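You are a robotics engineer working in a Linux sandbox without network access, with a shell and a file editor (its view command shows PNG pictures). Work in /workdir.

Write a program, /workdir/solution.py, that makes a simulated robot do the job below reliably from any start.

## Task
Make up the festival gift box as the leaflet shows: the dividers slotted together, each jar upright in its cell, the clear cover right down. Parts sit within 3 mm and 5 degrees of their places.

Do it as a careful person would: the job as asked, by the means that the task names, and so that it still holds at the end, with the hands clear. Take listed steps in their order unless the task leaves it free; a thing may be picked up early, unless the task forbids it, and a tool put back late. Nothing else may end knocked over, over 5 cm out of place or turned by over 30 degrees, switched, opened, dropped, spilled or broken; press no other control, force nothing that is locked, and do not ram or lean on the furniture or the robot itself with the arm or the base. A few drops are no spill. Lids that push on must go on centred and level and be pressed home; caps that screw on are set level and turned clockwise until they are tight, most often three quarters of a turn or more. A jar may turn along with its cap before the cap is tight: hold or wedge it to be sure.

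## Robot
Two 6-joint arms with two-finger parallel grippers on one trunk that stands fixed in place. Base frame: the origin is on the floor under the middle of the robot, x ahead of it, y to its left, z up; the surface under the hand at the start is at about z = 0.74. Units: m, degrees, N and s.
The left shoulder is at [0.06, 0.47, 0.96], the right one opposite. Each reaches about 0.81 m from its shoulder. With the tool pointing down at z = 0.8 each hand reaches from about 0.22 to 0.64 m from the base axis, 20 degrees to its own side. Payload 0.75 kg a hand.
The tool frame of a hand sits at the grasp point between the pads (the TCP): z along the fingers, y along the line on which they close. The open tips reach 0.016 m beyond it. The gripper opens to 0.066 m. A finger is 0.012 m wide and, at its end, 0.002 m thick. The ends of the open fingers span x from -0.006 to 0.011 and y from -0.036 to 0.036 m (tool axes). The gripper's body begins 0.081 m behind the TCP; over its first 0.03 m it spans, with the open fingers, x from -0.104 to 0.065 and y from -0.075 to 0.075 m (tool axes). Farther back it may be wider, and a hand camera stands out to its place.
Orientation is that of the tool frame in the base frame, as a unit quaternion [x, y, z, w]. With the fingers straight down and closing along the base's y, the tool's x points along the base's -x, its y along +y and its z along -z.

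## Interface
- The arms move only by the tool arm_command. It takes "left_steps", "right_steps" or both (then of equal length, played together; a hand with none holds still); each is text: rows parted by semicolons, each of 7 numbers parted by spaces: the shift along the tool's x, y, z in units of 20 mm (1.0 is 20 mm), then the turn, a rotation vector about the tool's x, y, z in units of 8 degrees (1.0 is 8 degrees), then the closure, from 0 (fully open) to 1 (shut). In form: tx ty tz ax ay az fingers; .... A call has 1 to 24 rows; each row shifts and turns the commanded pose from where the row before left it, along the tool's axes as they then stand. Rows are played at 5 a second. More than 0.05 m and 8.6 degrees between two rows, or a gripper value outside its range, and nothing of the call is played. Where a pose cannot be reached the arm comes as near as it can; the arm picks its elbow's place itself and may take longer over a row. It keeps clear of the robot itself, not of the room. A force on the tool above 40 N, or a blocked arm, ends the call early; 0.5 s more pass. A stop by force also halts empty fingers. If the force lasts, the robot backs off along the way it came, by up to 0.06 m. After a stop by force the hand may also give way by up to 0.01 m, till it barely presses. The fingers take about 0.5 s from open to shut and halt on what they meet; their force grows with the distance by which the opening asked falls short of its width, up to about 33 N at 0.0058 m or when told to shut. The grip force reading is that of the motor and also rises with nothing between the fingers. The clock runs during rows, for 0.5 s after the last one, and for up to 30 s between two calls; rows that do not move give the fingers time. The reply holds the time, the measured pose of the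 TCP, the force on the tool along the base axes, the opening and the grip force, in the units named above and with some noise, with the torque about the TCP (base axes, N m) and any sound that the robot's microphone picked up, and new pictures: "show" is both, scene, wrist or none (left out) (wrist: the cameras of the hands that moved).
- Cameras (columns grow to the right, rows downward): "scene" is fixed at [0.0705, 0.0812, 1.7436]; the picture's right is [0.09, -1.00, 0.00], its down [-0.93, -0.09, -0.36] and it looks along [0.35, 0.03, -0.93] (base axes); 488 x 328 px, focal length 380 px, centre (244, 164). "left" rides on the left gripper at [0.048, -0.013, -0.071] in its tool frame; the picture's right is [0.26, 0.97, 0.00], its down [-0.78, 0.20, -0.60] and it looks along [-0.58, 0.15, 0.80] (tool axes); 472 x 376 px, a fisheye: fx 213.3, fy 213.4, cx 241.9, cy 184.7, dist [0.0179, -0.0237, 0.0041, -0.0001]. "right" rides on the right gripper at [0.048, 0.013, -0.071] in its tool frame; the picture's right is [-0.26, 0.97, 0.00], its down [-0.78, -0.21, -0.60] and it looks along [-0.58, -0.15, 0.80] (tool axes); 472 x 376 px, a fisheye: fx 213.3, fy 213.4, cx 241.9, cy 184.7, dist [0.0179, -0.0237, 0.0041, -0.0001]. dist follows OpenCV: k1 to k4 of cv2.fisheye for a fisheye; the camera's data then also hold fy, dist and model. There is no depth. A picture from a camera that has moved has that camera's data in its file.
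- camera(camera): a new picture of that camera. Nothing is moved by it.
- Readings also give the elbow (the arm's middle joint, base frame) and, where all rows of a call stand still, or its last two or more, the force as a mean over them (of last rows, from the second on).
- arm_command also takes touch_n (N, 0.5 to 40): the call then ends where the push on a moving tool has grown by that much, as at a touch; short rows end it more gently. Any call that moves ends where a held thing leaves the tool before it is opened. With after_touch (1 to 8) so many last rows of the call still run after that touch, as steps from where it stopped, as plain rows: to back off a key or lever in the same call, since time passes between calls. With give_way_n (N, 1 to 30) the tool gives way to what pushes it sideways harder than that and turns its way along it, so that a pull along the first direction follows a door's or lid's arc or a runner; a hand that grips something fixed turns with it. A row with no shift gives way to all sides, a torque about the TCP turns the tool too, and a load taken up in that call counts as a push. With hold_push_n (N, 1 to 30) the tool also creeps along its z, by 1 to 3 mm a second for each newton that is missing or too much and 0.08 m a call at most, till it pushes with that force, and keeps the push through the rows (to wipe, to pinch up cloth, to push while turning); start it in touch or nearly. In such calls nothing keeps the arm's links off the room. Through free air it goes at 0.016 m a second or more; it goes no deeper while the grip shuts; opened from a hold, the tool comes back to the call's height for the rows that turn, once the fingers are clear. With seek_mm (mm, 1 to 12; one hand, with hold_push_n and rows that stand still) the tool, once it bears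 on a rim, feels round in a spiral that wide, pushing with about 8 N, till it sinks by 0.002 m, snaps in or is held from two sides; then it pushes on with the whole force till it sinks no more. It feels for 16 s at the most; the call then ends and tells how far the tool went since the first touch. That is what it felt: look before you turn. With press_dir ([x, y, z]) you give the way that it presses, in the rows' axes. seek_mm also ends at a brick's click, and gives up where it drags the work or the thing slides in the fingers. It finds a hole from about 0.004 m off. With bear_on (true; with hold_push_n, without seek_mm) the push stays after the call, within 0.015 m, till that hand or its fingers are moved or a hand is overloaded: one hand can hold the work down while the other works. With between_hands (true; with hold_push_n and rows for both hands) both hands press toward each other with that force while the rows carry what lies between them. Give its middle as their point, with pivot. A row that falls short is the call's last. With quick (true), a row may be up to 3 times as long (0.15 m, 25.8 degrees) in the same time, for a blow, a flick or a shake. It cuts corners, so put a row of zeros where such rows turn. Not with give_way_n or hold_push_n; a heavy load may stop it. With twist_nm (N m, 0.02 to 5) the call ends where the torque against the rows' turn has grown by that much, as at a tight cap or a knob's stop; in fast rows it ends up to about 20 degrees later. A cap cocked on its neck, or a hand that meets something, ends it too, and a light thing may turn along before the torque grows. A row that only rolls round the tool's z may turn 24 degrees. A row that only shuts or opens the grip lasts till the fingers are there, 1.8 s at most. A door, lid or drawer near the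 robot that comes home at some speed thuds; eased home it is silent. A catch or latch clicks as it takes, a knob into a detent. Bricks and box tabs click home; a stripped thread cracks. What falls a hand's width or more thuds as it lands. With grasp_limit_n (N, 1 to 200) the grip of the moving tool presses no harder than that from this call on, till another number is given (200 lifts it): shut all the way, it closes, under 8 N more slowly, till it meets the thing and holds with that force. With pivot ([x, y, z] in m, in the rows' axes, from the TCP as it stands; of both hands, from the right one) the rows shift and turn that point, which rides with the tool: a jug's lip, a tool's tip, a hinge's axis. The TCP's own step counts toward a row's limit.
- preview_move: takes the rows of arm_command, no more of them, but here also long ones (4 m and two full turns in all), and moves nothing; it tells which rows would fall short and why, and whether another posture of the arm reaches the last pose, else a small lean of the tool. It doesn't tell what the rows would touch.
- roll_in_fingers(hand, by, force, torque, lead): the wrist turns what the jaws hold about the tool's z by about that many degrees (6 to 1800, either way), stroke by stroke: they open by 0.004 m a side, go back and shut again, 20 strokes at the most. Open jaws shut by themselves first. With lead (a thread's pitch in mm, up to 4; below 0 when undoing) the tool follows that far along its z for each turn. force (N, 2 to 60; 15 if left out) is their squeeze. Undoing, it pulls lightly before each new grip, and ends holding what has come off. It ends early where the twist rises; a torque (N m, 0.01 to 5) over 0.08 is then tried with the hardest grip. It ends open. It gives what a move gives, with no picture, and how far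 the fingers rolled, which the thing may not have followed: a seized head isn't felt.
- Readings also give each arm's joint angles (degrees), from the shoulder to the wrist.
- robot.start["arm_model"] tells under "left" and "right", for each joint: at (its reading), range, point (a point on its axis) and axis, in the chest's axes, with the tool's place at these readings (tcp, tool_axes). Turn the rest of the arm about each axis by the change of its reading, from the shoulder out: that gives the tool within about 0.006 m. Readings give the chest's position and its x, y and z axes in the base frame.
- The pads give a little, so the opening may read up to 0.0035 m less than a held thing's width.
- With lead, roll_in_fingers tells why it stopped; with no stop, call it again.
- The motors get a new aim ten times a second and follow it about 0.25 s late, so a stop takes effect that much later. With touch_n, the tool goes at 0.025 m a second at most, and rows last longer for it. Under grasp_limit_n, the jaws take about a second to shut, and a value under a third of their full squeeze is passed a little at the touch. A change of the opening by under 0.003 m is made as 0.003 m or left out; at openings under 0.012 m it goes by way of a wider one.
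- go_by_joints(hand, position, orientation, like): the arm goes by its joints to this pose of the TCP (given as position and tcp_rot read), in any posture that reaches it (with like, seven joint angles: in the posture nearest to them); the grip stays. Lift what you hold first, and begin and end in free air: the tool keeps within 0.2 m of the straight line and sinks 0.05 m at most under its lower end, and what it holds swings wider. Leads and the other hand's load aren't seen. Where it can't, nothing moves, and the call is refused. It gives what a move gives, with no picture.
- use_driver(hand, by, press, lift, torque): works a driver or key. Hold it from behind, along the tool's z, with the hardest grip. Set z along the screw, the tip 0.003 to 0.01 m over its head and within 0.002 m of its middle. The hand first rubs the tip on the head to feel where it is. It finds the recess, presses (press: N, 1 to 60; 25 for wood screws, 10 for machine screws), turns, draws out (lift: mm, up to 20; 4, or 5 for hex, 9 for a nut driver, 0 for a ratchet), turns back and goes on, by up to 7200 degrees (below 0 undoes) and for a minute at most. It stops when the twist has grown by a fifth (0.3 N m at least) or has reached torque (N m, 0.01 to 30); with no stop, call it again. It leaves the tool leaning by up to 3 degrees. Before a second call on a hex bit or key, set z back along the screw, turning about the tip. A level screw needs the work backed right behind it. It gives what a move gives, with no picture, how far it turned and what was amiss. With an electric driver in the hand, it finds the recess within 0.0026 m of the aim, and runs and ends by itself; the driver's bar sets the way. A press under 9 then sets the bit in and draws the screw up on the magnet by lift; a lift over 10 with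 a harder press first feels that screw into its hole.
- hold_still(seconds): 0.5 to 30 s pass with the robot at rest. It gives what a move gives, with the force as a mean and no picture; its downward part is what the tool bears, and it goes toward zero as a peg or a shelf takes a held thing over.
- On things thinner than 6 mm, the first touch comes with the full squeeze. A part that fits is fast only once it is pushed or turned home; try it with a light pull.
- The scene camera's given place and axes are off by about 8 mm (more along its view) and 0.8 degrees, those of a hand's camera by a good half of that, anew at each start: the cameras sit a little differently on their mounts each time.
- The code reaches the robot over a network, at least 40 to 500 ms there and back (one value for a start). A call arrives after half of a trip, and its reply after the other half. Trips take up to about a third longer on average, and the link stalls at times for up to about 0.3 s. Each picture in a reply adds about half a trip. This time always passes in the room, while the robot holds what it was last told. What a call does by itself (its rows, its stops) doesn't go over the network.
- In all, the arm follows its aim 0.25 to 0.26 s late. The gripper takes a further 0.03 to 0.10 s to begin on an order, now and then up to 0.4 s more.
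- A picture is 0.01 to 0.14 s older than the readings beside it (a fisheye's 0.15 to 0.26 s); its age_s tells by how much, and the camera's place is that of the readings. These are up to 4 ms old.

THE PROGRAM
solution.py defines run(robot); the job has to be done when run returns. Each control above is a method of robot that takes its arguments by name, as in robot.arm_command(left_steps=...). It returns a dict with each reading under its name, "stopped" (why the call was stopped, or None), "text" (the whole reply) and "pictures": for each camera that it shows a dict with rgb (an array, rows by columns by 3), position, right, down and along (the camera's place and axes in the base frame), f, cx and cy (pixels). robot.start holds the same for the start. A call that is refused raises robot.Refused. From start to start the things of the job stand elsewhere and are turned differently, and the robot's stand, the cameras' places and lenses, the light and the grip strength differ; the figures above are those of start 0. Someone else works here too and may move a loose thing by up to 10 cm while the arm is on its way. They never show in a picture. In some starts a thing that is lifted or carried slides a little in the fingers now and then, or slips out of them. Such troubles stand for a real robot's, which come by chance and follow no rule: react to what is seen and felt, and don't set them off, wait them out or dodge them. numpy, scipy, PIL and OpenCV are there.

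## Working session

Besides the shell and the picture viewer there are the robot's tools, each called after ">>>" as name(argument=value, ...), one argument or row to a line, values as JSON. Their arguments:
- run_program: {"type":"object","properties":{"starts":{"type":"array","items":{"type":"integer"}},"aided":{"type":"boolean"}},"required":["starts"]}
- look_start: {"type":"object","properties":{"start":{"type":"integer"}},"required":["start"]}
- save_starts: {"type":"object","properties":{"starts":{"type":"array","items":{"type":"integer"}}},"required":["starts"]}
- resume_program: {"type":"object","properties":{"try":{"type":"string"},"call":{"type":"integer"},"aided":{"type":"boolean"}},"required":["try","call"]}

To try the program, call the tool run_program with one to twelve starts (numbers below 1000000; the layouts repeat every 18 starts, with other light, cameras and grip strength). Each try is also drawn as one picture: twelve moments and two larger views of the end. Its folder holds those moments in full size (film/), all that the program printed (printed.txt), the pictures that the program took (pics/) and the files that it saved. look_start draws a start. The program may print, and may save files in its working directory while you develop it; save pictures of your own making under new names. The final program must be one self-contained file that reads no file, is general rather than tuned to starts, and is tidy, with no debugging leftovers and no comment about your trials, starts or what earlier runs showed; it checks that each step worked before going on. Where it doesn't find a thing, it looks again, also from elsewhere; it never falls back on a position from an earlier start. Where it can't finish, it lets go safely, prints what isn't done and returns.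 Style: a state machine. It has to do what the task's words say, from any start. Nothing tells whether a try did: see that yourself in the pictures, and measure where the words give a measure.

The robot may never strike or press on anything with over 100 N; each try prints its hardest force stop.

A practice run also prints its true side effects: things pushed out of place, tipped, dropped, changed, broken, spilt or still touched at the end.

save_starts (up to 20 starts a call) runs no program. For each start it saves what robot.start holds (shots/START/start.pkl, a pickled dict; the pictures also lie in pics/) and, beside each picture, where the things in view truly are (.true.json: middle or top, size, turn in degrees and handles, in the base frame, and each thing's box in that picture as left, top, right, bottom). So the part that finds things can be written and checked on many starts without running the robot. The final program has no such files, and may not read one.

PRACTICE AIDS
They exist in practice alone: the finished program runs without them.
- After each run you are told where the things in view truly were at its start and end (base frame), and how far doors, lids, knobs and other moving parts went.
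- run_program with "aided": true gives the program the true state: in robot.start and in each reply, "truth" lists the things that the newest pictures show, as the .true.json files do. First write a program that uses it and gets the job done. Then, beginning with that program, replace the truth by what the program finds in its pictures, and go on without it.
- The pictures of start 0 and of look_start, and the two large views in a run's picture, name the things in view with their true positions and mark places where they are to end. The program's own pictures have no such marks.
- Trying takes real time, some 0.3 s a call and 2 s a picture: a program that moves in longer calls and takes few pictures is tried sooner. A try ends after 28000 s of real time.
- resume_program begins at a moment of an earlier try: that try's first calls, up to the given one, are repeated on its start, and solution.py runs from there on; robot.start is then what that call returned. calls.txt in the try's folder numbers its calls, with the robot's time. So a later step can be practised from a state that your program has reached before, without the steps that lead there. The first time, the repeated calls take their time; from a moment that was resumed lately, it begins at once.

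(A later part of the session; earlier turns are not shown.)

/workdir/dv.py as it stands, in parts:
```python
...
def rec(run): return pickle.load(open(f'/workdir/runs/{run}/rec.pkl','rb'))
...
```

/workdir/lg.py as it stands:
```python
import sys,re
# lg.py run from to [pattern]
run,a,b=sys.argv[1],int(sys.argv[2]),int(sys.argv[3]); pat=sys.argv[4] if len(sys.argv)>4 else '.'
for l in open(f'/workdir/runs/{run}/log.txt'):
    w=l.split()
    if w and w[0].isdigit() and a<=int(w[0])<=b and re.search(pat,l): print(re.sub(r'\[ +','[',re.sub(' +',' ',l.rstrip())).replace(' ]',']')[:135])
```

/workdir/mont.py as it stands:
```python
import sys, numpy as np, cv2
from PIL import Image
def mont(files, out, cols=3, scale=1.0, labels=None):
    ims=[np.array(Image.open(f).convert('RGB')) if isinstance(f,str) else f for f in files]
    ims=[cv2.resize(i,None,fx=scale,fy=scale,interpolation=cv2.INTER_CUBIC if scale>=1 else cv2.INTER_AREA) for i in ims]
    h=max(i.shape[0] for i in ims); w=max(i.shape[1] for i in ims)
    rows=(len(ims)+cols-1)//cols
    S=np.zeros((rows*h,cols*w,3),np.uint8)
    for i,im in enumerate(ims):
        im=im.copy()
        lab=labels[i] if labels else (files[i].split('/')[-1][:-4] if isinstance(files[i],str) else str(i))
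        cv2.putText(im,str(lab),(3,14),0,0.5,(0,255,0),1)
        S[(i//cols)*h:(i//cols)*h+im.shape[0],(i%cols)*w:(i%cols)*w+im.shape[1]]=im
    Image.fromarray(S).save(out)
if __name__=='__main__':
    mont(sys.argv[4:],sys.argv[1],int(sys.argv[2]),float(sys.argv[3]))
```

>>> run_program(
  starts=[0,1,3,4,6,7,8,9,10,11,12,17],
  aided=true,
)

```text
start 0: the program ran to its end; ended at 782 s after 452 calls; force stops 0; side effects: none; picture: runs/016_start0/film.png
truly, at the start (base frame, m): gift box middle [0.461, 0.048, 0.757], turned -90.0 degrees; card divider middle [0.281, -0.218, 0.764], turned -90.0 degrees; card divider middle [0.316, -0.218, 0.764], turned -90.0 degrees; card divider middle [0.351, -0.218, 0.764], turned -90.0 degrees; card divider middle [0.386, -0.218, 0.764], turned -90.0 degrees; aloo sev jar middle [0.392, 0.283, 0.77], turned -109.0 degrees; ratlami sev jar middle [0.453, 0.357, 0.77], turned -72.0 degrees; aloo sev jar middle [0.317, 0.344, 0.77], turned -85.0 degrees; ratlami sev jar middle [0.331, 0.209, 0.77], turned -98.0 degrees; gathiya jar middle [0.466, 0.222, 0.77], turned -61.0 degrees; ratlami sev jar middle [0.459, 0.29, 0.77], turned -74.0 degrees; aloo sev jar middle [0.324, 0.277, 0.77], turned -87.0 degrees; ratlami sev jar middle [0.398, 0.215, 0.77], turned -100.0 degrees; aloo sev jar middle [0.385, 0.351, 0.77], turned -63.0 degrees; clear cover middle [0.514, -0.223, 0.789], turned -173.0 degrees; divider board middle [0.431, -0.218, 0.749], turned -90.0 degrees
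truly, at the end (base frame, m): gift box middle [0.359, 0.042, 0.757], turned -81.0 degrees; card divider middle [0.356, 0.068, 0.759], turned -171.0 degrees; card divider middle [0.363, 0.016, 0.759], turned -171.0 degrees; card divider middle [0.333, 0.038, 0.759], turned -81.0 degrees; card divider middle [0.386, 0.046, 0.759], turned -81.0 degrees; aloo sev jar middle [0.419, -0.002, 0.771], turned -107.0 degrees; ratlami sev jar middle [0.352, 0.094, 0.771], turned -74.0 degrees; aloo sev jar middle [0.301, 0.086, 0.771], turned -87.0 degrees; ratlami sev jar middle [0.368, -0.011, 0.771], turned -102.0 degrees; gathiya jar middle [0.36, 0.042, 0.771], turned -57.0 degrees; ratlami sev jar middle [0.308, 0.034, 0.771], turned -77.0 degrees; aloo sev jar middle [0.315, -0.019, 0.771], turned -88.0 degrees; ratlami sev jar middle [0.411, 0.05, 0.771], turned -100.0 degrees; aloo sev jar middle [0.404, 0.103, 0.771], turned -60.0 degrees; clear cover middle [0.359, 0.041, 0.784], turned -171.0 degrees; jar tray middle [0.392, 0.283, 0.746], turned -84.0 degrees
The gift box is made up.
real 927 cpu 49

start 1: the program ran to its end; ended at 858 s after 511 calls; force stops 0; side effects: none; picture: runs/016_start1/film.png
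truly, at the start (base frame, m): gift box middle [0.469, 0.044, 0.757], turned -90.0 degrees; card divider middle [0.285, -0.179, 0.764], turned -103.0 degrees; card divider middle [0.319, -0.186, 0.764], turned -103.0 degrees; card divider middle [0.353, -0.194, 0.764], turned -103.0 degrees; card divider middle [0.387, -0.202, 0.764], turned -103.0 degrees; aloo sev jar middle [0.421, 0.275, 0.77], turned -115.0 degrees; ratlami sev jar middle [0.489, 0.344, 0.77], turned -78.0 degrees; aloo sev jar middle [0.353, 0.343, 0.77], turned -91.0 degrees; ratlami sev jar middle [0.353, 0.207, 0.77], turned -104.0 degrees; gathiya jar middle [0.489, 0.208, 0.77], turned -67.0 degrees; ratlami sev jar middle [0.489, 0.276, 0.77], turned -80.0 degrees; aloo sev jar middle [0.353, 0.275, 0.77], turned -93.0 degrees; ratlami sev jar middle [0.421, 0.207, 0.77], turned -106.0 degrees; aloo sev jar middle [0.421, 0.343, 0.77], turned -69.0 degrees; clear cover middle [0.502, -0.228, 0.789], turned -103.0 degrees; jar tray middle [0.421, 0.275, 0.746], turned -90.0 degrees
truly, at the end (base frame, m): gift box middle [0.344, 0.031, 0.757], turned -79.0 degrees; card divider middle [0.34, 0.058, 0.759], turned -169.0 degrees; card divider middle [0.349, 0.005, 0.759], turned -169.0 degrees; card divider middle [0.318, 0.026, 0.759], turned -79.0 degrees; card divider middle [0.371, 0.036, 0.759], turned -79.0 degrees; aloo sev jar middle [0.406, -0.011, 0.771], turned -111.0 degrees; ratlami sev jar middle [0.334, 0.085, 0.771], turned -75.0 degrees; aloo sev jar middle [0.283, 0.074, 0.771], turned -91.0 degrees; ratlami sev jar middle [0.354, -0.022, 0.771], turned -106.0 degrees; gathiya jar middle [0.344, 0.03, 0.771], turned -69.0 degrees; ratlami sev jar middle [0.293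, 0.022, 0.771], turned -79.0 degrees; aloo sev jar middle [0.302, -0.03, 0.771], turned -93.0 degrees; ratlami sev jar middle [0.396, 0.041, 0.771], turned -104.0 degrees; aloo sev jar middle [0.386, 0.093, 0.771], turned -73.0 degrees; clear cover middle [0.344, 0.032, 0.784], turned -79.0 degrees; jar tray middle [0.421, 0.275, 0.746], turned -90.0 degrees
Setback: the divider does not enter its groove
The gift box is made up.
real 1052 cpu 52

start 3: the program ran to its end; ended at 828 s after 494 calls; force stops 0; side effects: none; picture: runs/016_start3/film.png
truly, at the start (base frame, m): gift box middle [0.463, 0.083, 0.757], turned -92.0 degrees; card divider middle [0.283, -0.185, 0.764], turned -82.0 degrees; card divider middle [0.318, -0.18, 0.764], turned -82.0 degrees; card divider middle [0.353, -0.175, 0.764], turned -82.0 degrees; card divider middle [0.387, -0.171, 0.764], turned -82.0 degrees; aloo sev jar middle [0.389, 0.345, 0.77], turned -106.0 degrees; ratlami sev jar middle [0.445, 0.423, 0.77], turned -69.0 degrees; aloo sev jar middle [0.311, 0.401, 0.77], turned -82.0 degrees; ratlami sev jar middle [0.333, 0.267, 0.77], turned -95.0 degrees; gathiya jar middle [0.467, 0.289, 0.77], turned -58.0 degrees; ratlami sev jar middle [0.456, 0.356, 0.77], turned -71.0 degrees; aloo sev jar middle [0.322, 0.334, 0.77], turned -84.0 degrees; ratlami sev jar middle [0.4, 0.278, 0.77], turned -97.0 degrees; aloo sev jar middle [0.378, 0.412, 0.77], turned -60.0 degrees; clear cover middle [0.504, -0.154, 0.789], turned -82.0 degrees; divider board middle [0.432, -0.164, 0.749], turned -82.0 degrees
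truly, at the end (base frame, m): gift box middle [0.35, 0.047, 0.757], turned -81.0 degrees; card divider middle [0.346, 0.073, 0.759], turned -171.0 degrees; card divider middle [0.354, 0.021, 0.759], turned -171.0 degrees; card divider middle [0.324, 0.043, 0.759], turned -81.0 degrees; card divider middle [0.376, 0.051, 0.759], turned -81.0 degrees; aloo sev jar middle [0.409, 0.002, 0.771], turned -103.0 degrees; ratlami sev jar middle [0.342, 0.099, 0.771], turned -69.0 degrees; aloo sev jar middle [0.289, 0.09, 0.771], turned -85.0 degrees; ratlami sev jar middle [0.357, -0.005, 0.771], turned -97.0 degrees; gathiya jar middle [0.349, 0.047, 0.771], turned -62.0 degrees; ratlami sev jar middle [0.297, 0.039, 0.771], turned -72.0 degrees; aloo sev jar middle [0.305, -0.013, 0.771], turned -85.0 degrees; ratlami sev jar middle [0.403, 0.055, 0.771], turned -96.0 degrees; aloo sev jar middle [0.394, 0.107, 0.771], turned -57.0 degrees; clear cover middle [0.35, 0.048, 0.784], turned -81.0 degrees; jar tray middle [0.389, 0.345, 0.746], turned -81.0 degrees
Setback: the divider was not right down
The gift box is made up.
real 982 cpu 50

start 4: the program ran to its end; ended at 775 s after 471 calls; force stops 0; side effects: none; picture: runs/016_start4/film.png
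truly, at the start (base frame, m): gift box middle [0.474, 0.037, 0.757], turned -169.0 degrees; card divider middle [0.281, -0.219, 0.764], turned -91.0 degrees; card divider middle [0.316, -0.22, 0.764], turned -91.0 degrees; card divider middle [0.351, -0.221, 0.764], turned -91.0 degrees; card divider middle [0.386, -0.222, 0.764], turned -91.0 degrees; aloo sev jar middle [0.382, 0.282, 0.77], turned -117.0 degrees; ratlami sev jar middle [0.452, 0.347, 0.77], turned -80.0 degrees; aloo sev jar middle [0.316, 0.352, 0.77], turned -93.0 degrees; ratlami sev jar middle [0.311, 0.217, 0.77], turned -106.0 degrees; gathiya jar middle [0.447, 0.211, 0.77], turned -69.0 degrees; ratlami sev jar middle [0.45, 0.279, 0.77], turned -82.0 degrees; aloo sev jar middle [0.314, 0.284, 0.77], turned -95.0 degrees; ratlami sev jar middle [0.379, 0.214, 0.77], turned -108.0 degrees; aloo sev jar middle [0.384, 0.35, 0.77], turned -71.0 degrees; clear cover middle [0.504, -0.225, 0.789], turned -91.0 degrees; jar tray middle [0.382, 0.282, 0.746], turned -92.0 degrees
truly, at the end (base frame, m): gift box middle [0.352, 0.035, 0.757], turned -178.0 degrees; card divider middle [0.351, 0.061, 0.759], turned -178.0 degrees; card divider middle [0.352, 0.008, 0.759], turned -178.0 degrees; card divider middle [0.325, 0.034, 0.759], turned -89.0 degrees; card divider middle [0.378, 0.035, 0.759], turned -88.0 degrees; aloo sev jar middle [0.407, -0.017, 0.771], turned -121.0 degrees; ratlami sev jar middle [0.35, 0.088, 0.771], turned -77.0 degrees; aloo sev jar middle [0.297, 0.087, 0.771], turned -92.0 degrees; ratlami sev jar middle [0.405, 0.037, 0.771], turned -104.0 degrees; gathiya jar middle [0.351, 0.036, 0.771], turned -69.0 degrees; ratlami sev jar middle [0.299, 0.034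, 0.771], turned -79.0 degrees; aloo sev jar middle [0.301, -0.019, 0.771], turned -93.0 degrees; ratlami sev jar middle [0.353, -0.019, 0.771], turned -113.0 degrees; aloo sev jar middle [0.403, 0.091, 0.771], turned -75.0 degrees; clear cover middle [0.351, 0.035, 0.784], turned -88.0 degrees; jar tray middle [0.382, 0.282, 0.746], turned -92.0 degrees
The gift box is made up.
real 912 cpu 50

start 6: the program ran to its end; ended at 869 s after 500 calls; force stops 0; side effects: none; picture: runs/016_start6/film.png
truly, at the start (base frame, m): gift box middle [0.498, 0.037, 0.757], turned -17.0 degrees; card divider middle [0.284, -0.246, 0.764], turned -89.0 degrees; card divider middle [0.319, -0.245, 0.764], turned -89.0 degrees; card divider middle [0.354, -0.245, 0.764], turned -89.0 degrees; card divider middle [0.389, -0.244, 0.764], turned -89.0 degrees; aloo sev jar middle [0.426, 0.3, 0.77], turned -115.0 degrees; ratlami sev jar middle [0.494, 0.368, 0.77], turned -78.0 degrees; aloo sev jar middle [0.358, 0.368, 0.77], turned -91.0 degrees; ratlami sev jar middle [0.358, 0.232, 0.77], turned -104.0 degrees; gathiya jar middle [0.494, 0.232, 0.77], turned -67.0 degrees; ratlami sev jar middle [0.494, 0.3, 0.77], turned -80.0 degrees; aloo sev jar middle [0.358, 0.3, 0.77], turned -93.0 degrees; ratlami sev jar middle [0.426, 0.232, 0.77], turned -106.0 degrees; aloo sev jar middle [0.426, 0.368, 0.77], turned -69.0 degrees; clear cover middle [0.507, -0.243, 0.789], turned -89.0 degrees; divider board middle [0.434, -0.244, 0.749], turned -89.0 degrees
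truly, at the end (base frame, m): gift box middle [0.367, 0.047, 0.757], turned 0.0 degrees; card divider middle [0.367, 0.074, 0.759], turned -180.0 degrees; card divider middle [0.367, 0.021, 0.759], turned -180.0 degrees; card divider middle [0.34, 0.048, 0.759], turned -90.0 degrees; card divider middle [0.393, 0.047, 0.759], turned -90.0 degrees; aloo sev jar middle [0.419, -0.004, 0.771], turned -119.0 degrees; ratlami sev jar middle [0.366, 0.101, 0.771], turned -48.0 degrees; aloo sev jar middle [0.313, 0.101, 0.771], turned -78.0 degrees; ratlami sev jar middle [0.367, -0.006, 0.771], turned -107.0 degrees; gathiya jar middle [0.367, 0.049, 0.771], turned -71.0 degrees; ratlami sev jar middle [0.313, 0.048, 0.771], turned -80.0 degrees; aloo sev jar middle [0.313, -0.005, 0.771], turned -98.0 degrees; ratlami sev jar middle [0.419, 0.048, 0.771], turned -102.0 degrees; aloo sev jar middle [0.419, 0.101, 0.771], turned -48.0 degrees; clear cover middle [0.505, -0.241, 0.789], turned -88.0 degrees; divider board middle [0.434, -0.244, 0.749], turned -89.0 degrees
Setback: a thing is not where it was
Setback: a thing is not where it was
Setback: the right arm was stopped: stopped in row 6 (right hand): the held thing left the tool; the commanded pose is now the measured one
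Not done: the cover is not right down
real 1049 cpu 92

start 7: the program ran to its end; ended at 724 s after 446 calls; force stops 0; side effects: none; picture: runs/016_start7/film.png
truly, at the start (base frame, m): gift box middle [0.461, 0.075, 0.757], turned -86.0 degrees; card divider middle [0.263, -0.179, 0.764], turned -86.0 degrees; card divider middle [0.298, -0.176, 0.764], turned -86.0 degrees; card divider middle [0.333, -0.174, 0.764], turned -86.0 degrees; card divider middle [0.368, -0.172, 0.764], turned -86.0 degrees; aloo sev jar middle [0.402, 0.327, 0.77], turned -113.0 degrees; ratlami sev jar middle [0.467, 0.397, 0.77], turned -76.0 degrees; aloo sev jar middle [0.331, 0.392, 0.77], turned -89.0 degrees; ratlami sev jar middle [0.337, 0.256, 0.77], turned -102.0 degrees; gathiya jar middle [0.473, 0.261, 0.77], turned -65.0 degrees; ratlami sev jar middle [0.47, 0.329, 0.77], turned -78.0 degrees; aloo sev jar middle [0.334, 0.324, 0.77], turned -91.0 degrees; ratlami sev jar middle [0.405, 0.259, 0.77], turned -104.0 degrees; aloo sev jar middle [0.399, 0.394, 0.77], turned -67.0 degrees; clear cover middle [0.493, -0.25, 0.789], turned 87.0 degrees; jar tray middle [0.402, 0.327, 0.746], turned -88.0 degrees
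truly, at the end (base frame, m): gift box middle [0.343, 0.05, 0.757], turned -81.0 degrees; card divider middle [0.339, 0.076, 0.759], turned -171.0 degrees; card divider middle [0.346, 0.024, 0.759], turned -171.0 degrees; card divider middle [0.316, 0.046, 0.759], turned -82.0 degrees; card divider middle [0.369, 0.054, 0.759], turned -81.0 degrees; aloo sev jar middle [0.402, 0.007, 0.771], turned -116.0 degrees; ratlami sev jar middle [0.336, 0.103, 0.771], turned -72.0 degrees; aloo sev jar middle [0.283, 0.095, 0.771], turned -92.0 degrees; ratlami sev jar middle [0.351, -0.002, 0.771], turned -101.0 degrees; gathiya jar middle [0.343, 0.052, 0.771], turned -69.0 degrees; ratlami sev jar middle [0.29, 0.044, 0.771], turned -75.0 degrees; aloo sev jar middle [0.298, -0.009, 0.771], turned -93.0 degrees; ratlami sev jar middle [0.396, 0.058, 0.771], turned -104.0 degrees; aloo sev jar middle [0.387, 0.111, 0.771], turned -71.0 degrees; clear cover middle [0.343, 0.05, 0.784], turned 99.0 degrees; jar tray middle [0.402, 0.327, 0.746], turned -88.0 degrees
Setback: a thing is not where it was
The gift box is made up.
real 851 cpu 51

start 8: the program ran to its end; ended at 984 s after 504 calls; force stops 0; side effects: none; picture: runs/016_start8/film.png
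truly, at the start (base frame, m): gift box middle [0.488, 0.042, 0.757], turned 26.0 degrees; card divider middle [0.283, -0.218, 0.764], turned -89.0 degrees; card divider middle [0.318, -0.217, 0.764], turned -89.0 degrees; card divider middle [0.353, -0.216, 0.764], turned -89.0 degrees; card divider middle [0.388, -0.215, 0.764], turned -89.0 degrees; aloo sev jar middle [0.426, 0.3, 0.77], turned -115.0 degrees; ratlami sev jar middle [0.494, 0.368, 0.77], turned -78.0 degrees; aloo sev jar middle [0.358, 0.368, 0.77], turned -91.0 degrees; ratlami sev jar middle [0.35, 0.232, 0.77], turned -134.0 degrees; gathiya jar middle [0.494, 0.232, 0.77], turned -67.0 degrees; ratlami sev jar middle [0.494, 0.3, 0.77], turned -80.0 degrees; aloo sev jar middle [0.358, 0.3, 0.77], turned -93.0 degrees; ratlami sev jar middle [0.426, 0.232, 0.77], turned -106.0 degrees; aloo sev jar middle [0.426, 0.368, 0.77], turned -69.0 degrees; clear cover middle [0.506, -0.212, 0.789], turned -89.0 degrees; jar tray middle [0.426, 0.3, 0.746], turned -90.0 degrees
truly, at the end (base frame, m): gift box middle [0.363, 0.034, 0.757], turned 7.0 degrees; card divider middle [0.36, 0.06, 0.759], turned -173.0 degrees; card divider middle [0.366, 0.007, 0.759], turned -173.0 degrees; card divider middle [0.337, 0.03, 0.759], turned -83.0 degrees; card divider middle [0.389, 0.036, 0.759], turned -83.0 degrees; aloo sev jar middle [0.422, -0.012, 0.771], turned -119.0 degrees; ratlami sev jar middle [0.356, 0.087, 0.771], turned -73.0 degrees; aloo sev jar middle [0.305, 0.081, 0.771], turned -92.0 degrees; ratlami sev jar middle [0.369, -0.019, 0.771], turned -134.0 degrees; gathiya jar middle [0.363, 0.035, 0.771], turned -68.0 degrees; ratlami sev jar middle [0.31, 0.028, 0.771], turned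 -77.0 degrees; aloo sev jar middle [0.317, -0.025, 0.771], turned -92.0 degrees; ratlami sev jar middle [0.416, 0.039, 0.771], turned -102.0 degrees; aloo sev jar middle [0.41, 0.092, 0.771], turned -72.0 degrees; clear cover middle [0.364, 0.034, 0.784], turned -83.0 degrees; jar tray middle [0.426, 0.3, 0.746], turned -90.0 degrees
The gift box is made up.
real 1134 cpu 53

start 9: the program ran to its end; ended at 984 s after 554 calls; force stops 0; side effects: none; picture: runs/016_start9/film.png
truly, at the start (base frame, m): gift box middle [0.533, 0.061, 0.757], turned -85.0 degrees; card divider middle [0.336, -0.229, 0.764], turned -81.0 degrees; card divider middle [0.37, -0.224, 0.764], turned -81.0 degrees; card divider middle [0.405, -0.218, 0.764], turned -81.0 degrees; card divider middle [0.44, -0.213, 0.764], turned -81.0 degrees; aloo sev jar middle [0.438, 0.299, 0.77], turned -109.0 degrees; ratlami sev jar middle [0.499, 0.374, 0.77], turned -72.0 degrees; aloo sev jar middle [0.363, 0.36, 0.77], turned -85.0 degrees; ratlami sev jar middle [0.378, 0.225, 0.77], turned -98.0 degrees; gathiya jar middle [0.513, 0.239, 0.77], turned -61.0 degrees; ratlami sev jar middle [0.506, 0.306, 0.77], turned -74.0 degrees; aloo sev jar middle [0.37, 0.292, 0.77], turned -87.0 degrees; ratlami sev jar middle [0.445, 0.232, 0.77], turned -100.0 degrees; aloo sev jar middle [0.431, 0.367, 0.77], turned -63.0 degrees; clear cover middle [0.556, -0.195, 0.789], turned -81.0 degrees; divider board middle [0.484, -0.206, 0.749], turned -81.0 degrees
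truly, at the end (base frame, m): gift box middle [0.417, 0.049, 0.757], turned -77.0 degrees; card divider middle [0.411, 0.075, 0.759], turned -167.0 degrees; card divider middle [0.423, 0.023, 0.759], turned -167.0 degrees; card divider middle [0.391, 0.043, 0.759], turned -77.0 degrees; card divider middle [0.443, 0.055, 0.759], turned -77.0 degrees; aloo sev jar middle [0.481, 0.011, 0.771], turned -106.0 degrees; ratlami sev jar middle [0.405, 0.1, 0.771], turned -71.0 degrees; aloo sev jar middle [0.354, 0.088, 0.771], turned -89.0 degrees; ratlami sev jar middle [0.43, -0.002, 0.771], turned -107.0 degrees; gathiya jar middle [0.418, 0.05, 0.771], turned -66.0 degrees; ratlami sev jar middle [0.366, 0.036, 0.771], turned -76.0 degrees; aloo sev jar middle [0.377, -0.014, 0.771], turned -89.0 degrees; ratlami sev jar middle [0.469, 0.061, 0.771], turned -106.0 degrees; aloo sev jar middle [0.456, 0.113, 0.771], turned -63.0 degrees; clear cover middle [0.417, 0.05, 0.784], turned -77.0 degrees; jar tray middle [0.438, 0.299, 0.746], turned -84.0 degrees
Setback: the divider does not enter its groove
Setback: a thing is not where it was
The gift box is made up.
real 1191 cpu 68

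start 10: the program ran to its end; ended at 819 s after 493 calls; force stops 0; side effects: none; picture: runs/016_start10/film.png
truly, at the start (base frame, m): gift box middle [0.47, 0.041, 0.757], turned -81.0 degrees; card divider middle [0.278, -0.239, 0.764], turned -96.0 degrees; card divider middle [0.312, -0.243, 0.764], turned -96.0 degrees; card divider middle [0.347, -0.246, 0.764], turned -96.0 degrees; card divider middle [0.382, -0.25, 0.764], turned -96.0 degrees; aloo sev jar middle [0.386, 0.286, 0.77], turned -112.0 degrees; ratlami sev jar middle [0.45, 0.357, 0.77], turned -75.0 degrees; aloo sev jar middle [0.314, 0.35, 0.77], turned -88.0 degrees; ratlami sev jar middle [0.321, 0.214, 0.77], turned -101.0 degrees; gathiya jar middle [0.457, 0.221, 0.77], turned -64.0 degrees; ratlami sev jar middle [0.454, 0.289, 0.77], turned -77.0 degrees; aloo sev jar middle [0.318, 0.282, 0.77], turned -90.0 degrees; ratlami sev jar middle [0.389, 0.218, 0.77], turned -103.0 degrees; aloo sev jar middle [0.382, 0.353, 0.77], turned -66.0 degrees; clear cover middle [0.516, -0.245, 0.789], turned 77.0 degrees; jar tray middle [0.386, 0.286, 0.746], turned -87.0 degrees
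truly, at the end (base frame, m): gift box middle [0.336, 0.033, 0.757], turned -88.0 degrees; card divider middle [0.335, 0.06, 0.759], turned -178.0 degrees; card divider middle [0.337, 0.007, 0.759], turned -178.0 degrees; card divider middle [0.309, 0.032, 0.759], turned -88.0 degrees; card divider middle [0.363, 0.034, 0.759], turned -88.0 degrees; aloo sev jar middle [0.391, -0.017, 0.771], turned -116.0 degrees; ratlami sev jar middle [0.334, 0.087, 0.771], turned -72.0 degrees; aloo sev jar middle [0.281, 0.084, 0.771], turned -89.0 degrees; ratlami sev jar middle [0.338, -0.019, 0.771], turned -99.0 degrees; gathiya jar middle [0.335, 0.033, 0.771], turned -65.0 degrees; ratlami sev jar middle [0.283, 0.032, 0.771], turned -76.0 degrees; aloo sev jar middle [0.285, -0.022, 0.771], turned -87.0 degrees; ratlami sev jar middle [0.388, 0.035, 0.771], turned -99.0 degrees; aloo sev jar middle [0.387, 0.089, 0.771], turned -70.0 degrees; clear cover middle [0.336, 0.033, 0.784], turned 92.0 degrees; jar tray middle [0.386, 0.286, 0.746], turned -87.0 degrees
Setback: the divider was not right down
Setback: a thing is not where it was
The gift box is made up.
real 986 cpu 60

start 11: the program ran to its end; ended at 962 s after 501 calls; force stops 0; side effects: none; picture: runs/016_start11/film.png
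truly, at the start (base frame, m): gift box middle [0.538, 0.042, 0.757], turned -92.0 degrees; card divider middle [0.327, -0.183, 0.764], turned -98.0 degrees; card divider middle [0.362, -0.188, 0.764], turned -98.0 degrees; card divider middle [0.397, -0.193, 0.764], turned -98.0 degrees; card divider middle [0.431, -0.198, 0.764], turned -98.0 degrees; aloo sev jar middle [0.444, 0.299, 0.77], turned -112.0 degrees; ratlami sev jar middle [0.508, 0.371, 0.77], turned -75.0 degrees; aloo sev jar middle [0.372, 0.364, 0.77], turned -88.0 degrees; ratlami sev jar middle [0.379, 0.228, 0.77], turned -101.0 degrees; gathiya jar middle [0.515, 0.235, 0.77], turned -64.0 degrees; ratlami sev jar middle [0.512, 0.303, 0.77], turned -77.0 degrees; aloo sev jar middle [0.376, 0.296, 0.77], turned -90.0 degrees; ratlami sev jar middle [0.447, 0.231, 0.77], turned -103.0 degrees; aloo sev jar middle [0.44, 0.367, 0.77], turned -66.0 degrees; clear cover middle [0.569, -0.27, 0.788], turned -16.0 degrees; jar tray middle [0.444, 0.299, 0.746], turned -87.0 degrees
truly, at the end (base frame, m): gift box middle [0.392, 0.04, 0.757], turned -82.0 degrees; card divider middle [0.388, 0.066, 0.759], turned -172.0 degrees; card divider middle [0.395, 0.014, 0.759], turned -172.0 degrees; card divider middle [0.365, 0.036, 0.759], turned -82.0 degrees; card divider middle [0.418, 0.044, 0.759], turned -82.0 degrees; aloo sev jar middle [0.451, -0.006, 0.771], turned -115.0 degrees; ratlami sev jar middle [0.385, 0.092, 0.771], turned -80.0 degrees; aloo sev jar middle [0.332, 0.085, 0.771], turned -87.0 degrees; ratlami sev jar middle [0.399, -0.011, 0.771], turned -100.0 degrees; gathiya jar middle [0.392, 0.04, 0.771], turned -64.0 degrees; ratlami sev jar middle [0.339, 0.033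, 0.771], turned -73.0 degrees; aloo sev jar middle [0.347, -0.021, 0.771], turned -89.0 degrees; ratlami sev jar middle [0.446, 0.047, 0.771], turned -98.0 degrees; aloo sev jar middle [0.437, 0.099, 0.771], turned -69.0 degrees; clear cover middle [0.392, 0.04, 0.784], turned 8.0 degrees; jar tray middle [0.444, 0.299, 0.746], turned -87.0 degrees
The gift box is made up.
real 1119 cpu 55

start 12: the program ran to its end; ended at 889 s after 475 calls; force stops 0; side effects: none; picture: runs/016_start12/film.png
truly, at the start (base frame, m): gift box middle [0.485, 0.099, 0.757], turned -81.0 degrees; card divider middle [0.264, -0.159, 0.764], turned -96.0 degrees; card divider middle [0.299, -0.163, 0.764], turned -96.0 degrees; card divider middle [0.334, -0.167, 0.764], turned -96.0 degrees; card divider middle [0.369, -0.171, 0.764], turned -96.0 degrees; aloo sev jar middle [0.426, 0.35, 0.77], turned -115.0 degrees; ratlami sev jar middle [0.494, 0.418, 0.77], turned -78.0 degrees; aloo sev jar middle [0.358, 0.418, 0.77], turned -91.0 degrees; ratlami sev jar middle [0.358, 0.282, 0.77], turned -104.0 degrees; gathiya jar middle [0.494, 0.282, 0.77], turned -67.0 degrees; ratlami sev jar middle [0.494, 0.35, 0.77], turned -80.0 degrees; aloo sev jar middle [0.358, 0.35, 0.77], turned -93.0 degrees; ratlami sev jar middle [0.426, 0.282, 0.77], turned -106.0 degrees; aloo sev jar middle [0.426, 0.418, 0.77], turned -69.0 degrees; clear cover middle [0.48, -0.268, 0.789], turned -3.0 degrees; jar tray middle [0.426, 0.35, 0.746], turned -90.0 degrees
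truly, at the end (base frame, m): gift box middle [0.397, 0.066, 0.757], turned -96.0 degrees; card divider middle [0.4, 0.092, 0.759], turned -6.0 degrees; card divider middle [0.394, 0.04, 0.759], turned 173.0 degrees; card divider middle [0.37, 0.069, 0.759], turned -97.0 degrees; card divider middle [0.423, 0.063, 0.759], turned -96.0 degrees; aloo sev jar middle [0.443, 0.008, 0.771], turned -119.0 degrees; ratlami sev jar middle [0.404, 0.119, 0.771], turned -83.0 degrees; aloo sev jar middle [0.351, 0.125, 0.771], turned -93.0 degrees; ratlami sev jar middle [0.391, 0.013, 0.771], turned -105.0 degrees; gathiya jar middle [0.397, 0.066, 0.771], turned -65.0 degrees; ratlami sev jar middle [0.345, 0.072, 0.771], turned -76.0 degrees; aloo sev jar middle [0.339, 0.02, 0.771], turned -93.0 degrees; ratlami sev jar middle [0.45, 0.06, 0.771], turned -111.0 degrees; aloo sev jar middle [0.455, 0.113, 0.771], turned -73.0 degrees; clear cover middle [0.397, 0.066, 0.784], turned -7.0 degrees; jar tray middle [0.426, 0.35, 0.746], turned -90.0 degrees
The gift box is made up.
real 1034 cpu 53

start 17: the program ran to its end; ended at 874 s after 462 calls; force stops 0; side effects: none; picture: runs/016_start17/film.png
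truly, at the start (base frame, m): gift box middle [0.514, 0.08, 0.757], turned -5.0 degrees; card divider middle [0.331, -0.16, 0.764], turned -90.0 degrees; card divider middle [0.366, -0.16, 0.764], turned -90.0 degrees; card divider middle [0.401, -0.16, 0.764], turned -90.0 degrees; card divider middle [0.436, -0.16, 0.764], turned -90.0 degrees; aloo sev jar middle [0.465, 0.334, 0.77], turned -109.0 degrees; ratlami sev jar middle [0.525, 0.409, 0.77], turned -72.0 degrees; aloo sev jar middle [0.39, 0.394, 0.77], turned -85.0 degrees; ratlami sev jar middle [0.405, 0.258, 0.77], turned -98.0 degrees; gathiya jar middle [0.54, 0.274, 0.77], turned -61.0 degrees; ratlami sev jar middle [0.533, 0.341, 0.77], turned -74.0 degrees; aloo sev jar middle [0.397, 0.326, 0.77], turned -87.0 degrees; ratlami sev jar middle [0.473, 0.266, 0.77], turned -100.0 degrees; aloo sev jar middle [0.457, 0.401, 0.77], turned -63.0 degrees; clear cover middle [0.554, -0.16, 0.789], turned -90.0 degrees; divider board middle [0.481, -0.16, 0.749], turned -90.0 degrees
truly, at the end (base frame, m): gift box middle [0.418, 0.08, 0.757], turned -4.0 degrees; card divider middle [0.419, 0.106, 0.759], turned -4.0 degrees; card divider middle [0.416, 0.053, 0.759], turned 176.0 degrees; card divider middle [0.392, 0.082, 0.759], turned -94.0 degrees; card divider middle [0.445, 0.078, 0.759], turned -94.0 degrees; aloo sev jar middle [0.361, 0.03, 0.771], turned -109.0 degrees; ratlami sev jar middle [0.421, 0.133, 0.771], turned -73.0 degrees; aloo sev jar middle [0.367, 0.135, 0.771], turned -80.0 degrees; ratlami sev jar middle [0.414, 0.027, 0.771], turned -95.0 degrees; gathiya jar middle [0.418, 0.08, 0.771], turned -57.0 degrees; ratlami sev jar middle [0.365, 0.084, 0.771], turned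 -77.0 degrees; aloo sev jar middle [0.468, 0.024, 0.771], turned -81.0 degrees; ratlami sev jar middle [0.47, 0.076, 0.771], turned -102.0 degrees; aloo sev jar middle [0.474, 0.129, 0.771], turned -61.0 degrees; clear cover middle [0.417, 0.08, 0.784], turned -94.0 degrees; jar tray middle [0.465, 0.334, 0.746], turned -84.0 degrees
The gift box is made up.
real 1021 cpu 49
```

```bash
cd /workdir; ls runs/016_start6 runs/016_start6/pics | head -30; for s in 0 1 3 4 6 7 8 9 10 11 12 17; do echo == $s; python3 lg.py 016_start$s 0 999 'UNSEEN|TROUBLE|STOP|centre_jar|DROPPED|CRASH' | cut -c1-110; done
```

```text
runs/016_start6:
calls.txt
film
film.png
log.txt
moves.pkl
pics
printed.txt
rec.pkl
solution.py

runs/016_start6/pics:
000_left.json
000_left.png
000_right.json
000_right.png
000_scene.json
000_scene.png
003_right.json
003_right.png
007_right.json
007_right.png
009_right.json
009_right.png
012_left.json
012_left.png
018_left.json
018_left.png
021_left.json
021_left.png
== 0
== 1
98 180 TROUBLE the divider does not enter its groove
== 3
117 210 TROUBLE the divider was not right down
== 4
303 492 state centre_jar
== 6
195 346 UNSEEN
208 369 TROUBLE a thing is not where it was
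395 683 TROUBLE a thing is not where it was
492 852 STOP stopped in row 6 (right hand): the held thing left the tool; the commanded pose is now the measur
492 852 TROUBLE the right arm was stopped: stopped in row 6 (right hand): the held thing left the tool; the co
496 858 DROPPED
== 7
157 252 UNSEEN
235 370 TROUBLE a thing is not where it was
== 8
== 9
159 282 TROUBLE the divider does not enter its groove
215 370 UNSEEN
467 811 TROUBLE a thing is not where it was
== 10
191 304 UNSEEN
194 307 UNSEEN
210 340 TROUBLE the divider was not right down
432 705 TROUBLE a thing is not where it was
== 11
192 360 UNSEEN
== 12
186 341 UNSEEN
235 436 state centre_jar
== 17
```

```bash
cd /workdir && python3 lg.py 016_start6 482 500 | cut -c1-135; python3 - <<'E'
from dv import *
R=rec('016_start6')
seen=set()
for r in R:
    if r['call']>486 and r['call'] not in seen:
        seen.add(r['call']); print(r['call'],[(t['centre'],t['yaw'],t['tilt']) for t in r['truth'] if 'cover' in t['name']])
E
echo; python3 lg.py 016_start6 204 216 'TROUBLE|see|state' | cut -c1-125
```

```text
482 834 move l 325 [269.7 352.7 976.3] err [-0.3 0.3 -3.71] [-0.23 0.28 -0.1] F [-0.7, -0.7, -2.3]
483 839 move r 277 [505.1 -228.1 904.2] err [-2.06 2.87 6.37] [0.24 -0.23 -0.17] F [2.2, 1.3, -0.2]
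484 839 see r Cover: sh 0.77 sup 144 sur 2.2 [6.57 -4.35 -2.25 0.08 -0.75 0.49] [510.5 -237.8 749.2 1.5]
485 841 move r 52 [512.1 -232.3 853.5] err [-0.71 3.04 -0.01] [0.04 0.03 0.38] F [0.8, -0.1, 0.1]
486 843 move r 3 [513.4 -234.8 853.2] err [0.61 0.54 -0.31] [0.07 0.05 0.02] F [0.8, -0.4, -0.8]
487 843 see r Cover: sh 0.80 sup 124 sur 0.1 [-1.27 -0.32 0.57 -0.1 0.21 -0.] [509.3 -238.1 749.8 1.5]
488 846 move r 27 [511.1 -234.6 826.5] err [-0.71 0.98 0.43] [-0.07 -0.01 -0.07] F [2.0, 0.4, 2.1]
489 846 see r Cover: sh 0.76 sup 110 sur 0.0 [-0.15 -0.02 0.45 0.01 0.03 0.] [509.1 -238.2 750.3 1.5]
490 848 grip 38.8
491 850 move r C 40 [509.7 -234.4 864.1] err [-1.35 -0.15 -2.75] [0.07 0.27 0.14] F [-1.9, -0.9, -2.1]
491 850 state seat_cover
492 852 STOP stopped in row 6 (right hand): the held thing left the tool; the commanded pose is now the measured one t: 851.8 | left_po
492 852 TROUBLE the right arm was stopped: stopped in row 6 (right hand): the held thing left the tool; the commanded pose is now the m
492 852 state recover
494 856 move r C 40 [499.2 -215. 936.2] err [-0.11 -0.44 -1.05] [-0.43 -0.3 -0.06] F [-3.3, -2.5, -1.0]
495 858 move r 40 [477. -243.1 918.3] err [0.58 -0.6 -0.3] [-0.36 -0.34 -0.1] F [-0.8, -2.0, -1.6]
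496 858 measure r Packed: sh 0.25 sup 107 sur 10.8 [3.93 -2.26 -1.99 0.24 0.09 0.46] [365. 34.8 738. -0.3]
496 858 measure r Solid:wood sh 0.38 sup 59 sur 0.1 [-0.6 0.05 -0.28 0.05 -0.02 -0.06] [432.5 -240.8 739.7 0.7]
496 858 measure r Solid:wood sh 0.37 sup 59 sur 0.5 [2.28 1.72 -0.21 0.06 -0.07 2.67] [432.3 -240.9 739.8 0.7]
496 858 see r Cover: sh 0.74 sup 153 sur 0.2 [0.52 0.66 -1.1 0.1 -0.03 1.73] [505.5 -236.8 748.9 1.7]
496 858 DROPPED
497 863 move r 44 [481. -266.4 880.2] err [-0.6 -0.32 -0.84] [0.12 0.24 0.15] F [-3.8, -2.9, -1.9]
498 863 measure r Packed: sh 0.31 sup 91 sur 7.2 [4.14 1.44 0.07 0.03 0.13 0.87] [365.3 38.5 740.1 0.2]
498 863 measure r Solid:wood sh 0.71 sup 102 sur 0.3 [-0.19 0.02 -0.38 0.1 0.18 0.04] [432.8 -241. 739.6 0.8]
498 863 see r Cover: sh 0.61 sup 116 sur 0.2 [-0.19 1.06 -0.11 -0.08 0.02 1.76] [504.8 -236.4 749.9 1.8]
499 869 move r 30 [455.1 -250.7 882.2] err [-0.16 0.99 1.14] [0.1 -0.01 0.15] F [-3.3, -2.0, -2.1]
500 869 measure r Packed: sh 0.00 sup 0 sur 0.0 [0. 0. 0. 0. 0. 0.] [364.2 38.5 740. -0.2]
500 869 measure r Solid:wood sh 0.49 sup 63 sur 0.3 [-0.45 -0.17 -0.46 -0.09 0.07 0.01] [432.2 -241. 739.5 0.8]
500 869 measure r Solid:wood sh 0.47 sup 62 sur 0.2 [-0.72 -0.99 -0.3 -0.09 -0.01 -1.22] [431.8 -241. 739.7 0.8]
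500 869 see r Cover: sh 0.64 sup 121 sur 0.2 [0.38 -0.02 -0.47 -0.03 0.04 1.85] [505.4 -237.5 749.5 1.9]
487 [([0.51, -0.242, 0.789], -89.0, 0)]
489 [([0.51, -0.242, 0.789], -89.0, 0)]
496 [([0.505, -0.241, 0.789], -88.0, 0)]
498 [([0.505, -0.241, 0.789], -88.0, 0)]
500 [([0.505, -0.241, 0.789], -88.0, 0)]

204 358 see l Solid:card sh 0.41 sup 38 sur 0.1 [0.04 -0.01 -0.26 -0.06 0.55 0.03] [403.6 44.2 744.8 96.2]
204 358 see l Solid:card sh 0.07 sup 5 sur 0.3 [0.02 -0.06 1.2 0.09 -0.58 -0.03] [403.6 44.2 760.2 96.2]
204 358 see l Solid:card sh 0.17 sup 17 sur 2.5 [-0.02 0.2 -4.53 -0.16 -0.64 -0.01] [403.4 43.9 758. 96.2]
204 358 see l Solid:card sh 0.09 sup 11 sur 3.0 [-0.01 0.28 -4.31 -0.14 1.72 0.08] [403.4 42.6 758.3 96.2]
204 358 see l Solid:card sh 0.04 sup 5 sur 0.1 [0.14 -0.03 0.03 0.04 -0.44 -0.03] [403.5 44.4 775.1 96.2]
204 358 state next_part
204 358 state fetch_jar
208 369 see l Lid:pink sh 0.04 sup 4 sur 0.2 [2.14 -0.15 0.32 0. -0.01 0.] [470.9 219.8 800.1 -41.3]
208 369 TROUBLE a thing is not where it was
208 369 state recover
212 376 see l Cover: sh 0.13 sup 15 sur 2.7 [-3.37 -3.98 9.5 2.79 -0.47 0.61] [501.6 -291.5 759.5 0.6]
212 376 state pull_box
```

```bash
cd /workdir && python3 lg.py 016_start1 60 100 'offset|TROUBLE|placed'; echo; python3 lg.py 016_start3 95 120 'offset|TROUBLE|placed|see l'; echo;  python3 lg.py 016_start9 130 160 'offset|TROUBLE|placed'; echo;  python3 lg.py 016_start10 176 212 'offset|TROUBLE|placed|UNS'
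```

```text
62 127 offset [0.63 0.02 32.47 -0.06 -2.88 0.08] [-44.76 -1.24 40.33]
68 136 offset [2.09 1.44 31.63 -0.15 -2.94 -0.44] [-44.53 -1.3 40.81]
74 144 offset [2.14 0.03 27.44 -0.22 -0.86 -0.89] [-44.74 -1.46 39.85]
80 153 offset [1.05 0.27 28.33 -0.01 -0.25 -0.06] [-44.89 -1.42 40.08]
86 162 offset [3.16 0.92 31.38 0.18 -0.84 -0.69] [-44.97 -1.48 39.75]
92 171 offset [2.96 -0.25 27.66 0.07 -0.65 0.26] [-44.99 -1.48 39.56]
98 180 offset [2.69 -1.14 27.86 -0.12 -0.73 -1.03] [-45.11 -1.53 39.5]
98 180 TROUBLE the divider does not enter its groove

96 171 see l Solid:card sh 0.64 sup 103 sur 0.1 [0.14 -0.04 0.16 0.02 -0.29 -0.04] [358.5 16.2 771.6 6.1]
96 171 offset [0.66 0.24 26.78 0.09 -0.71 -0.16] [-45.84 -0.58 36.99]
99 174 see l Solid:card sh 0.60 sup 98 sur 3.8 [0.62 -0.07 3. 0.06 -2.77 -0.09] [360.4 18.1 768. 6.]
99 174 offset [1.51 0.12 23.47 0.41 -3.3 0.07] [-46.91 -0.6 34.11]
102 179 see l Solid:card sh 0.12 sup 18 sur 2.6 [0.33 -0.08 4.67 0. 0.47 0.02] [359.2 18. 749.9 5.7]
102 179 see l Solid:card sh 0.53 sup 93 sur 17.4 [0.94 0.27 1.76 -0.05 -7.88 -0.28] [359.8 18.4 761. 5.4]
102 179 see l Solid:card sh 0.51 sup 91 sur 1.0 [0.54 0.35 -1.82 -0.16 0.23 0.08] [358.7 18.4 760.9 5.8]
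102 179 see l Solid:card sh 0.12 sup 20 sur 0.2 [-0.23 -0.06 -0.14 0. 0.63 0.01] [357.7 17.9 762.6 5.7]
102 179 see l Solid:card sh 0.23 sup 37 sur 3.0 [-0.22 0.05 -4.94 -0.03 0.89 -0.04] [358.6 18.2 770.3 5.6]
102 179 placed [1.71 0.66 4.58 0.17 -0.12 26.93]
106 189 see l Solid:card sh 0.22 sup 35 sur 3.8 [0.1 -0.46 5.32 0.36 -0.35 0.09] [358.7 17. 750.2 5.8]
106 189 see l Solid:card sh 0.85 sup 145 sur 19.8 [1.83 -0.03 2.53 -0.38 -7.5 -0.5] [360.4 17.6 761.4 5.2]
106 189 see l Solid:card sh 0.85 sup 146 sur 7.9 [2.68 -0.19 -1.62 -0.37 0.55 -0.14] [360.5 17.4 761.1 5.5]
106 189 see l Solid:card sh 0.17 sup 27 sur 0.8 [0.01 -0.13 -0.66 0.13 -1.46 -0.16] [357.5 17.2 761.8 5.5]
106 189 see l Solid:card sh 0.18 sup 31 sur 3.1 [-0.81 0.08 -4.7 -0.06 -0.18 0.] [357.8 17.4 770.2 5.7]
106 189 placed [2.78 0.01 4.59 1.09 -0.39 27.94]
117 210 TROUBLE the divider was not right down

132 241 offset [1.46 -0.28 32.14 -0.24 -3.5 0.06] [-44.46 -0.35 38.38]
136 247 offset [1.49 -1.17 28.69 -0.15 -0.94 -0.04] [-45.1 0.11 38.06]
142 256 offset [-0.02 -0.25 27.8 -0.09 -0.71 0.31] [-45.29 0.39 38.12]
147 264 offset [1.11 -2.81 29.19 -0.59 -0.75 -0.3] [-45.4 0.44 37.71]
153 273 offset [0.35 -0.7 30.16 -0.38 -0.2 0.5] [-45.02 0.49 38.43]
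159 282 offset [0.16 -2.71 30.02 -0.25 -0.73 -0.37] [-45.07 0.6 37.97]
159 282 TROUBLE the divider does not enter its groove

176 286 offset [1.54 -0.79 33.96 -0.19 -3.99 -0.26] [-46.51 -0.51 36.24]
181 293 offset [1.36 -0.54 32.22 -0.09 -3.46 -0.38] [-46.53 -0.64 36.16]
185 299 offset [-0.13 -0.11 21.53 -0.41 -0.1 0.14] [-45.87 -1.03 38.53]
188 301 offset [-0.17 -0.66 16.18 -0.5 -0.11 0.11] [-45.54 -1.19 38.63]
191 304 UNSEEN
191 304 offset [-0.45 -0.47 7.76 -0.04 0.02 0.04] [-45.54 -1.19 38.63]
194 307 UNSEEN
194 307 offset [-0.57 -0.63 -0.13 0.07 0.19 0.08] [-45.54 -1.19 38.63]
197 313 placed None
201 323 placed [0.08 1.37 5.76 0.08 1.3 5.75]
210 340 TROUBLE the divider was not right down
```

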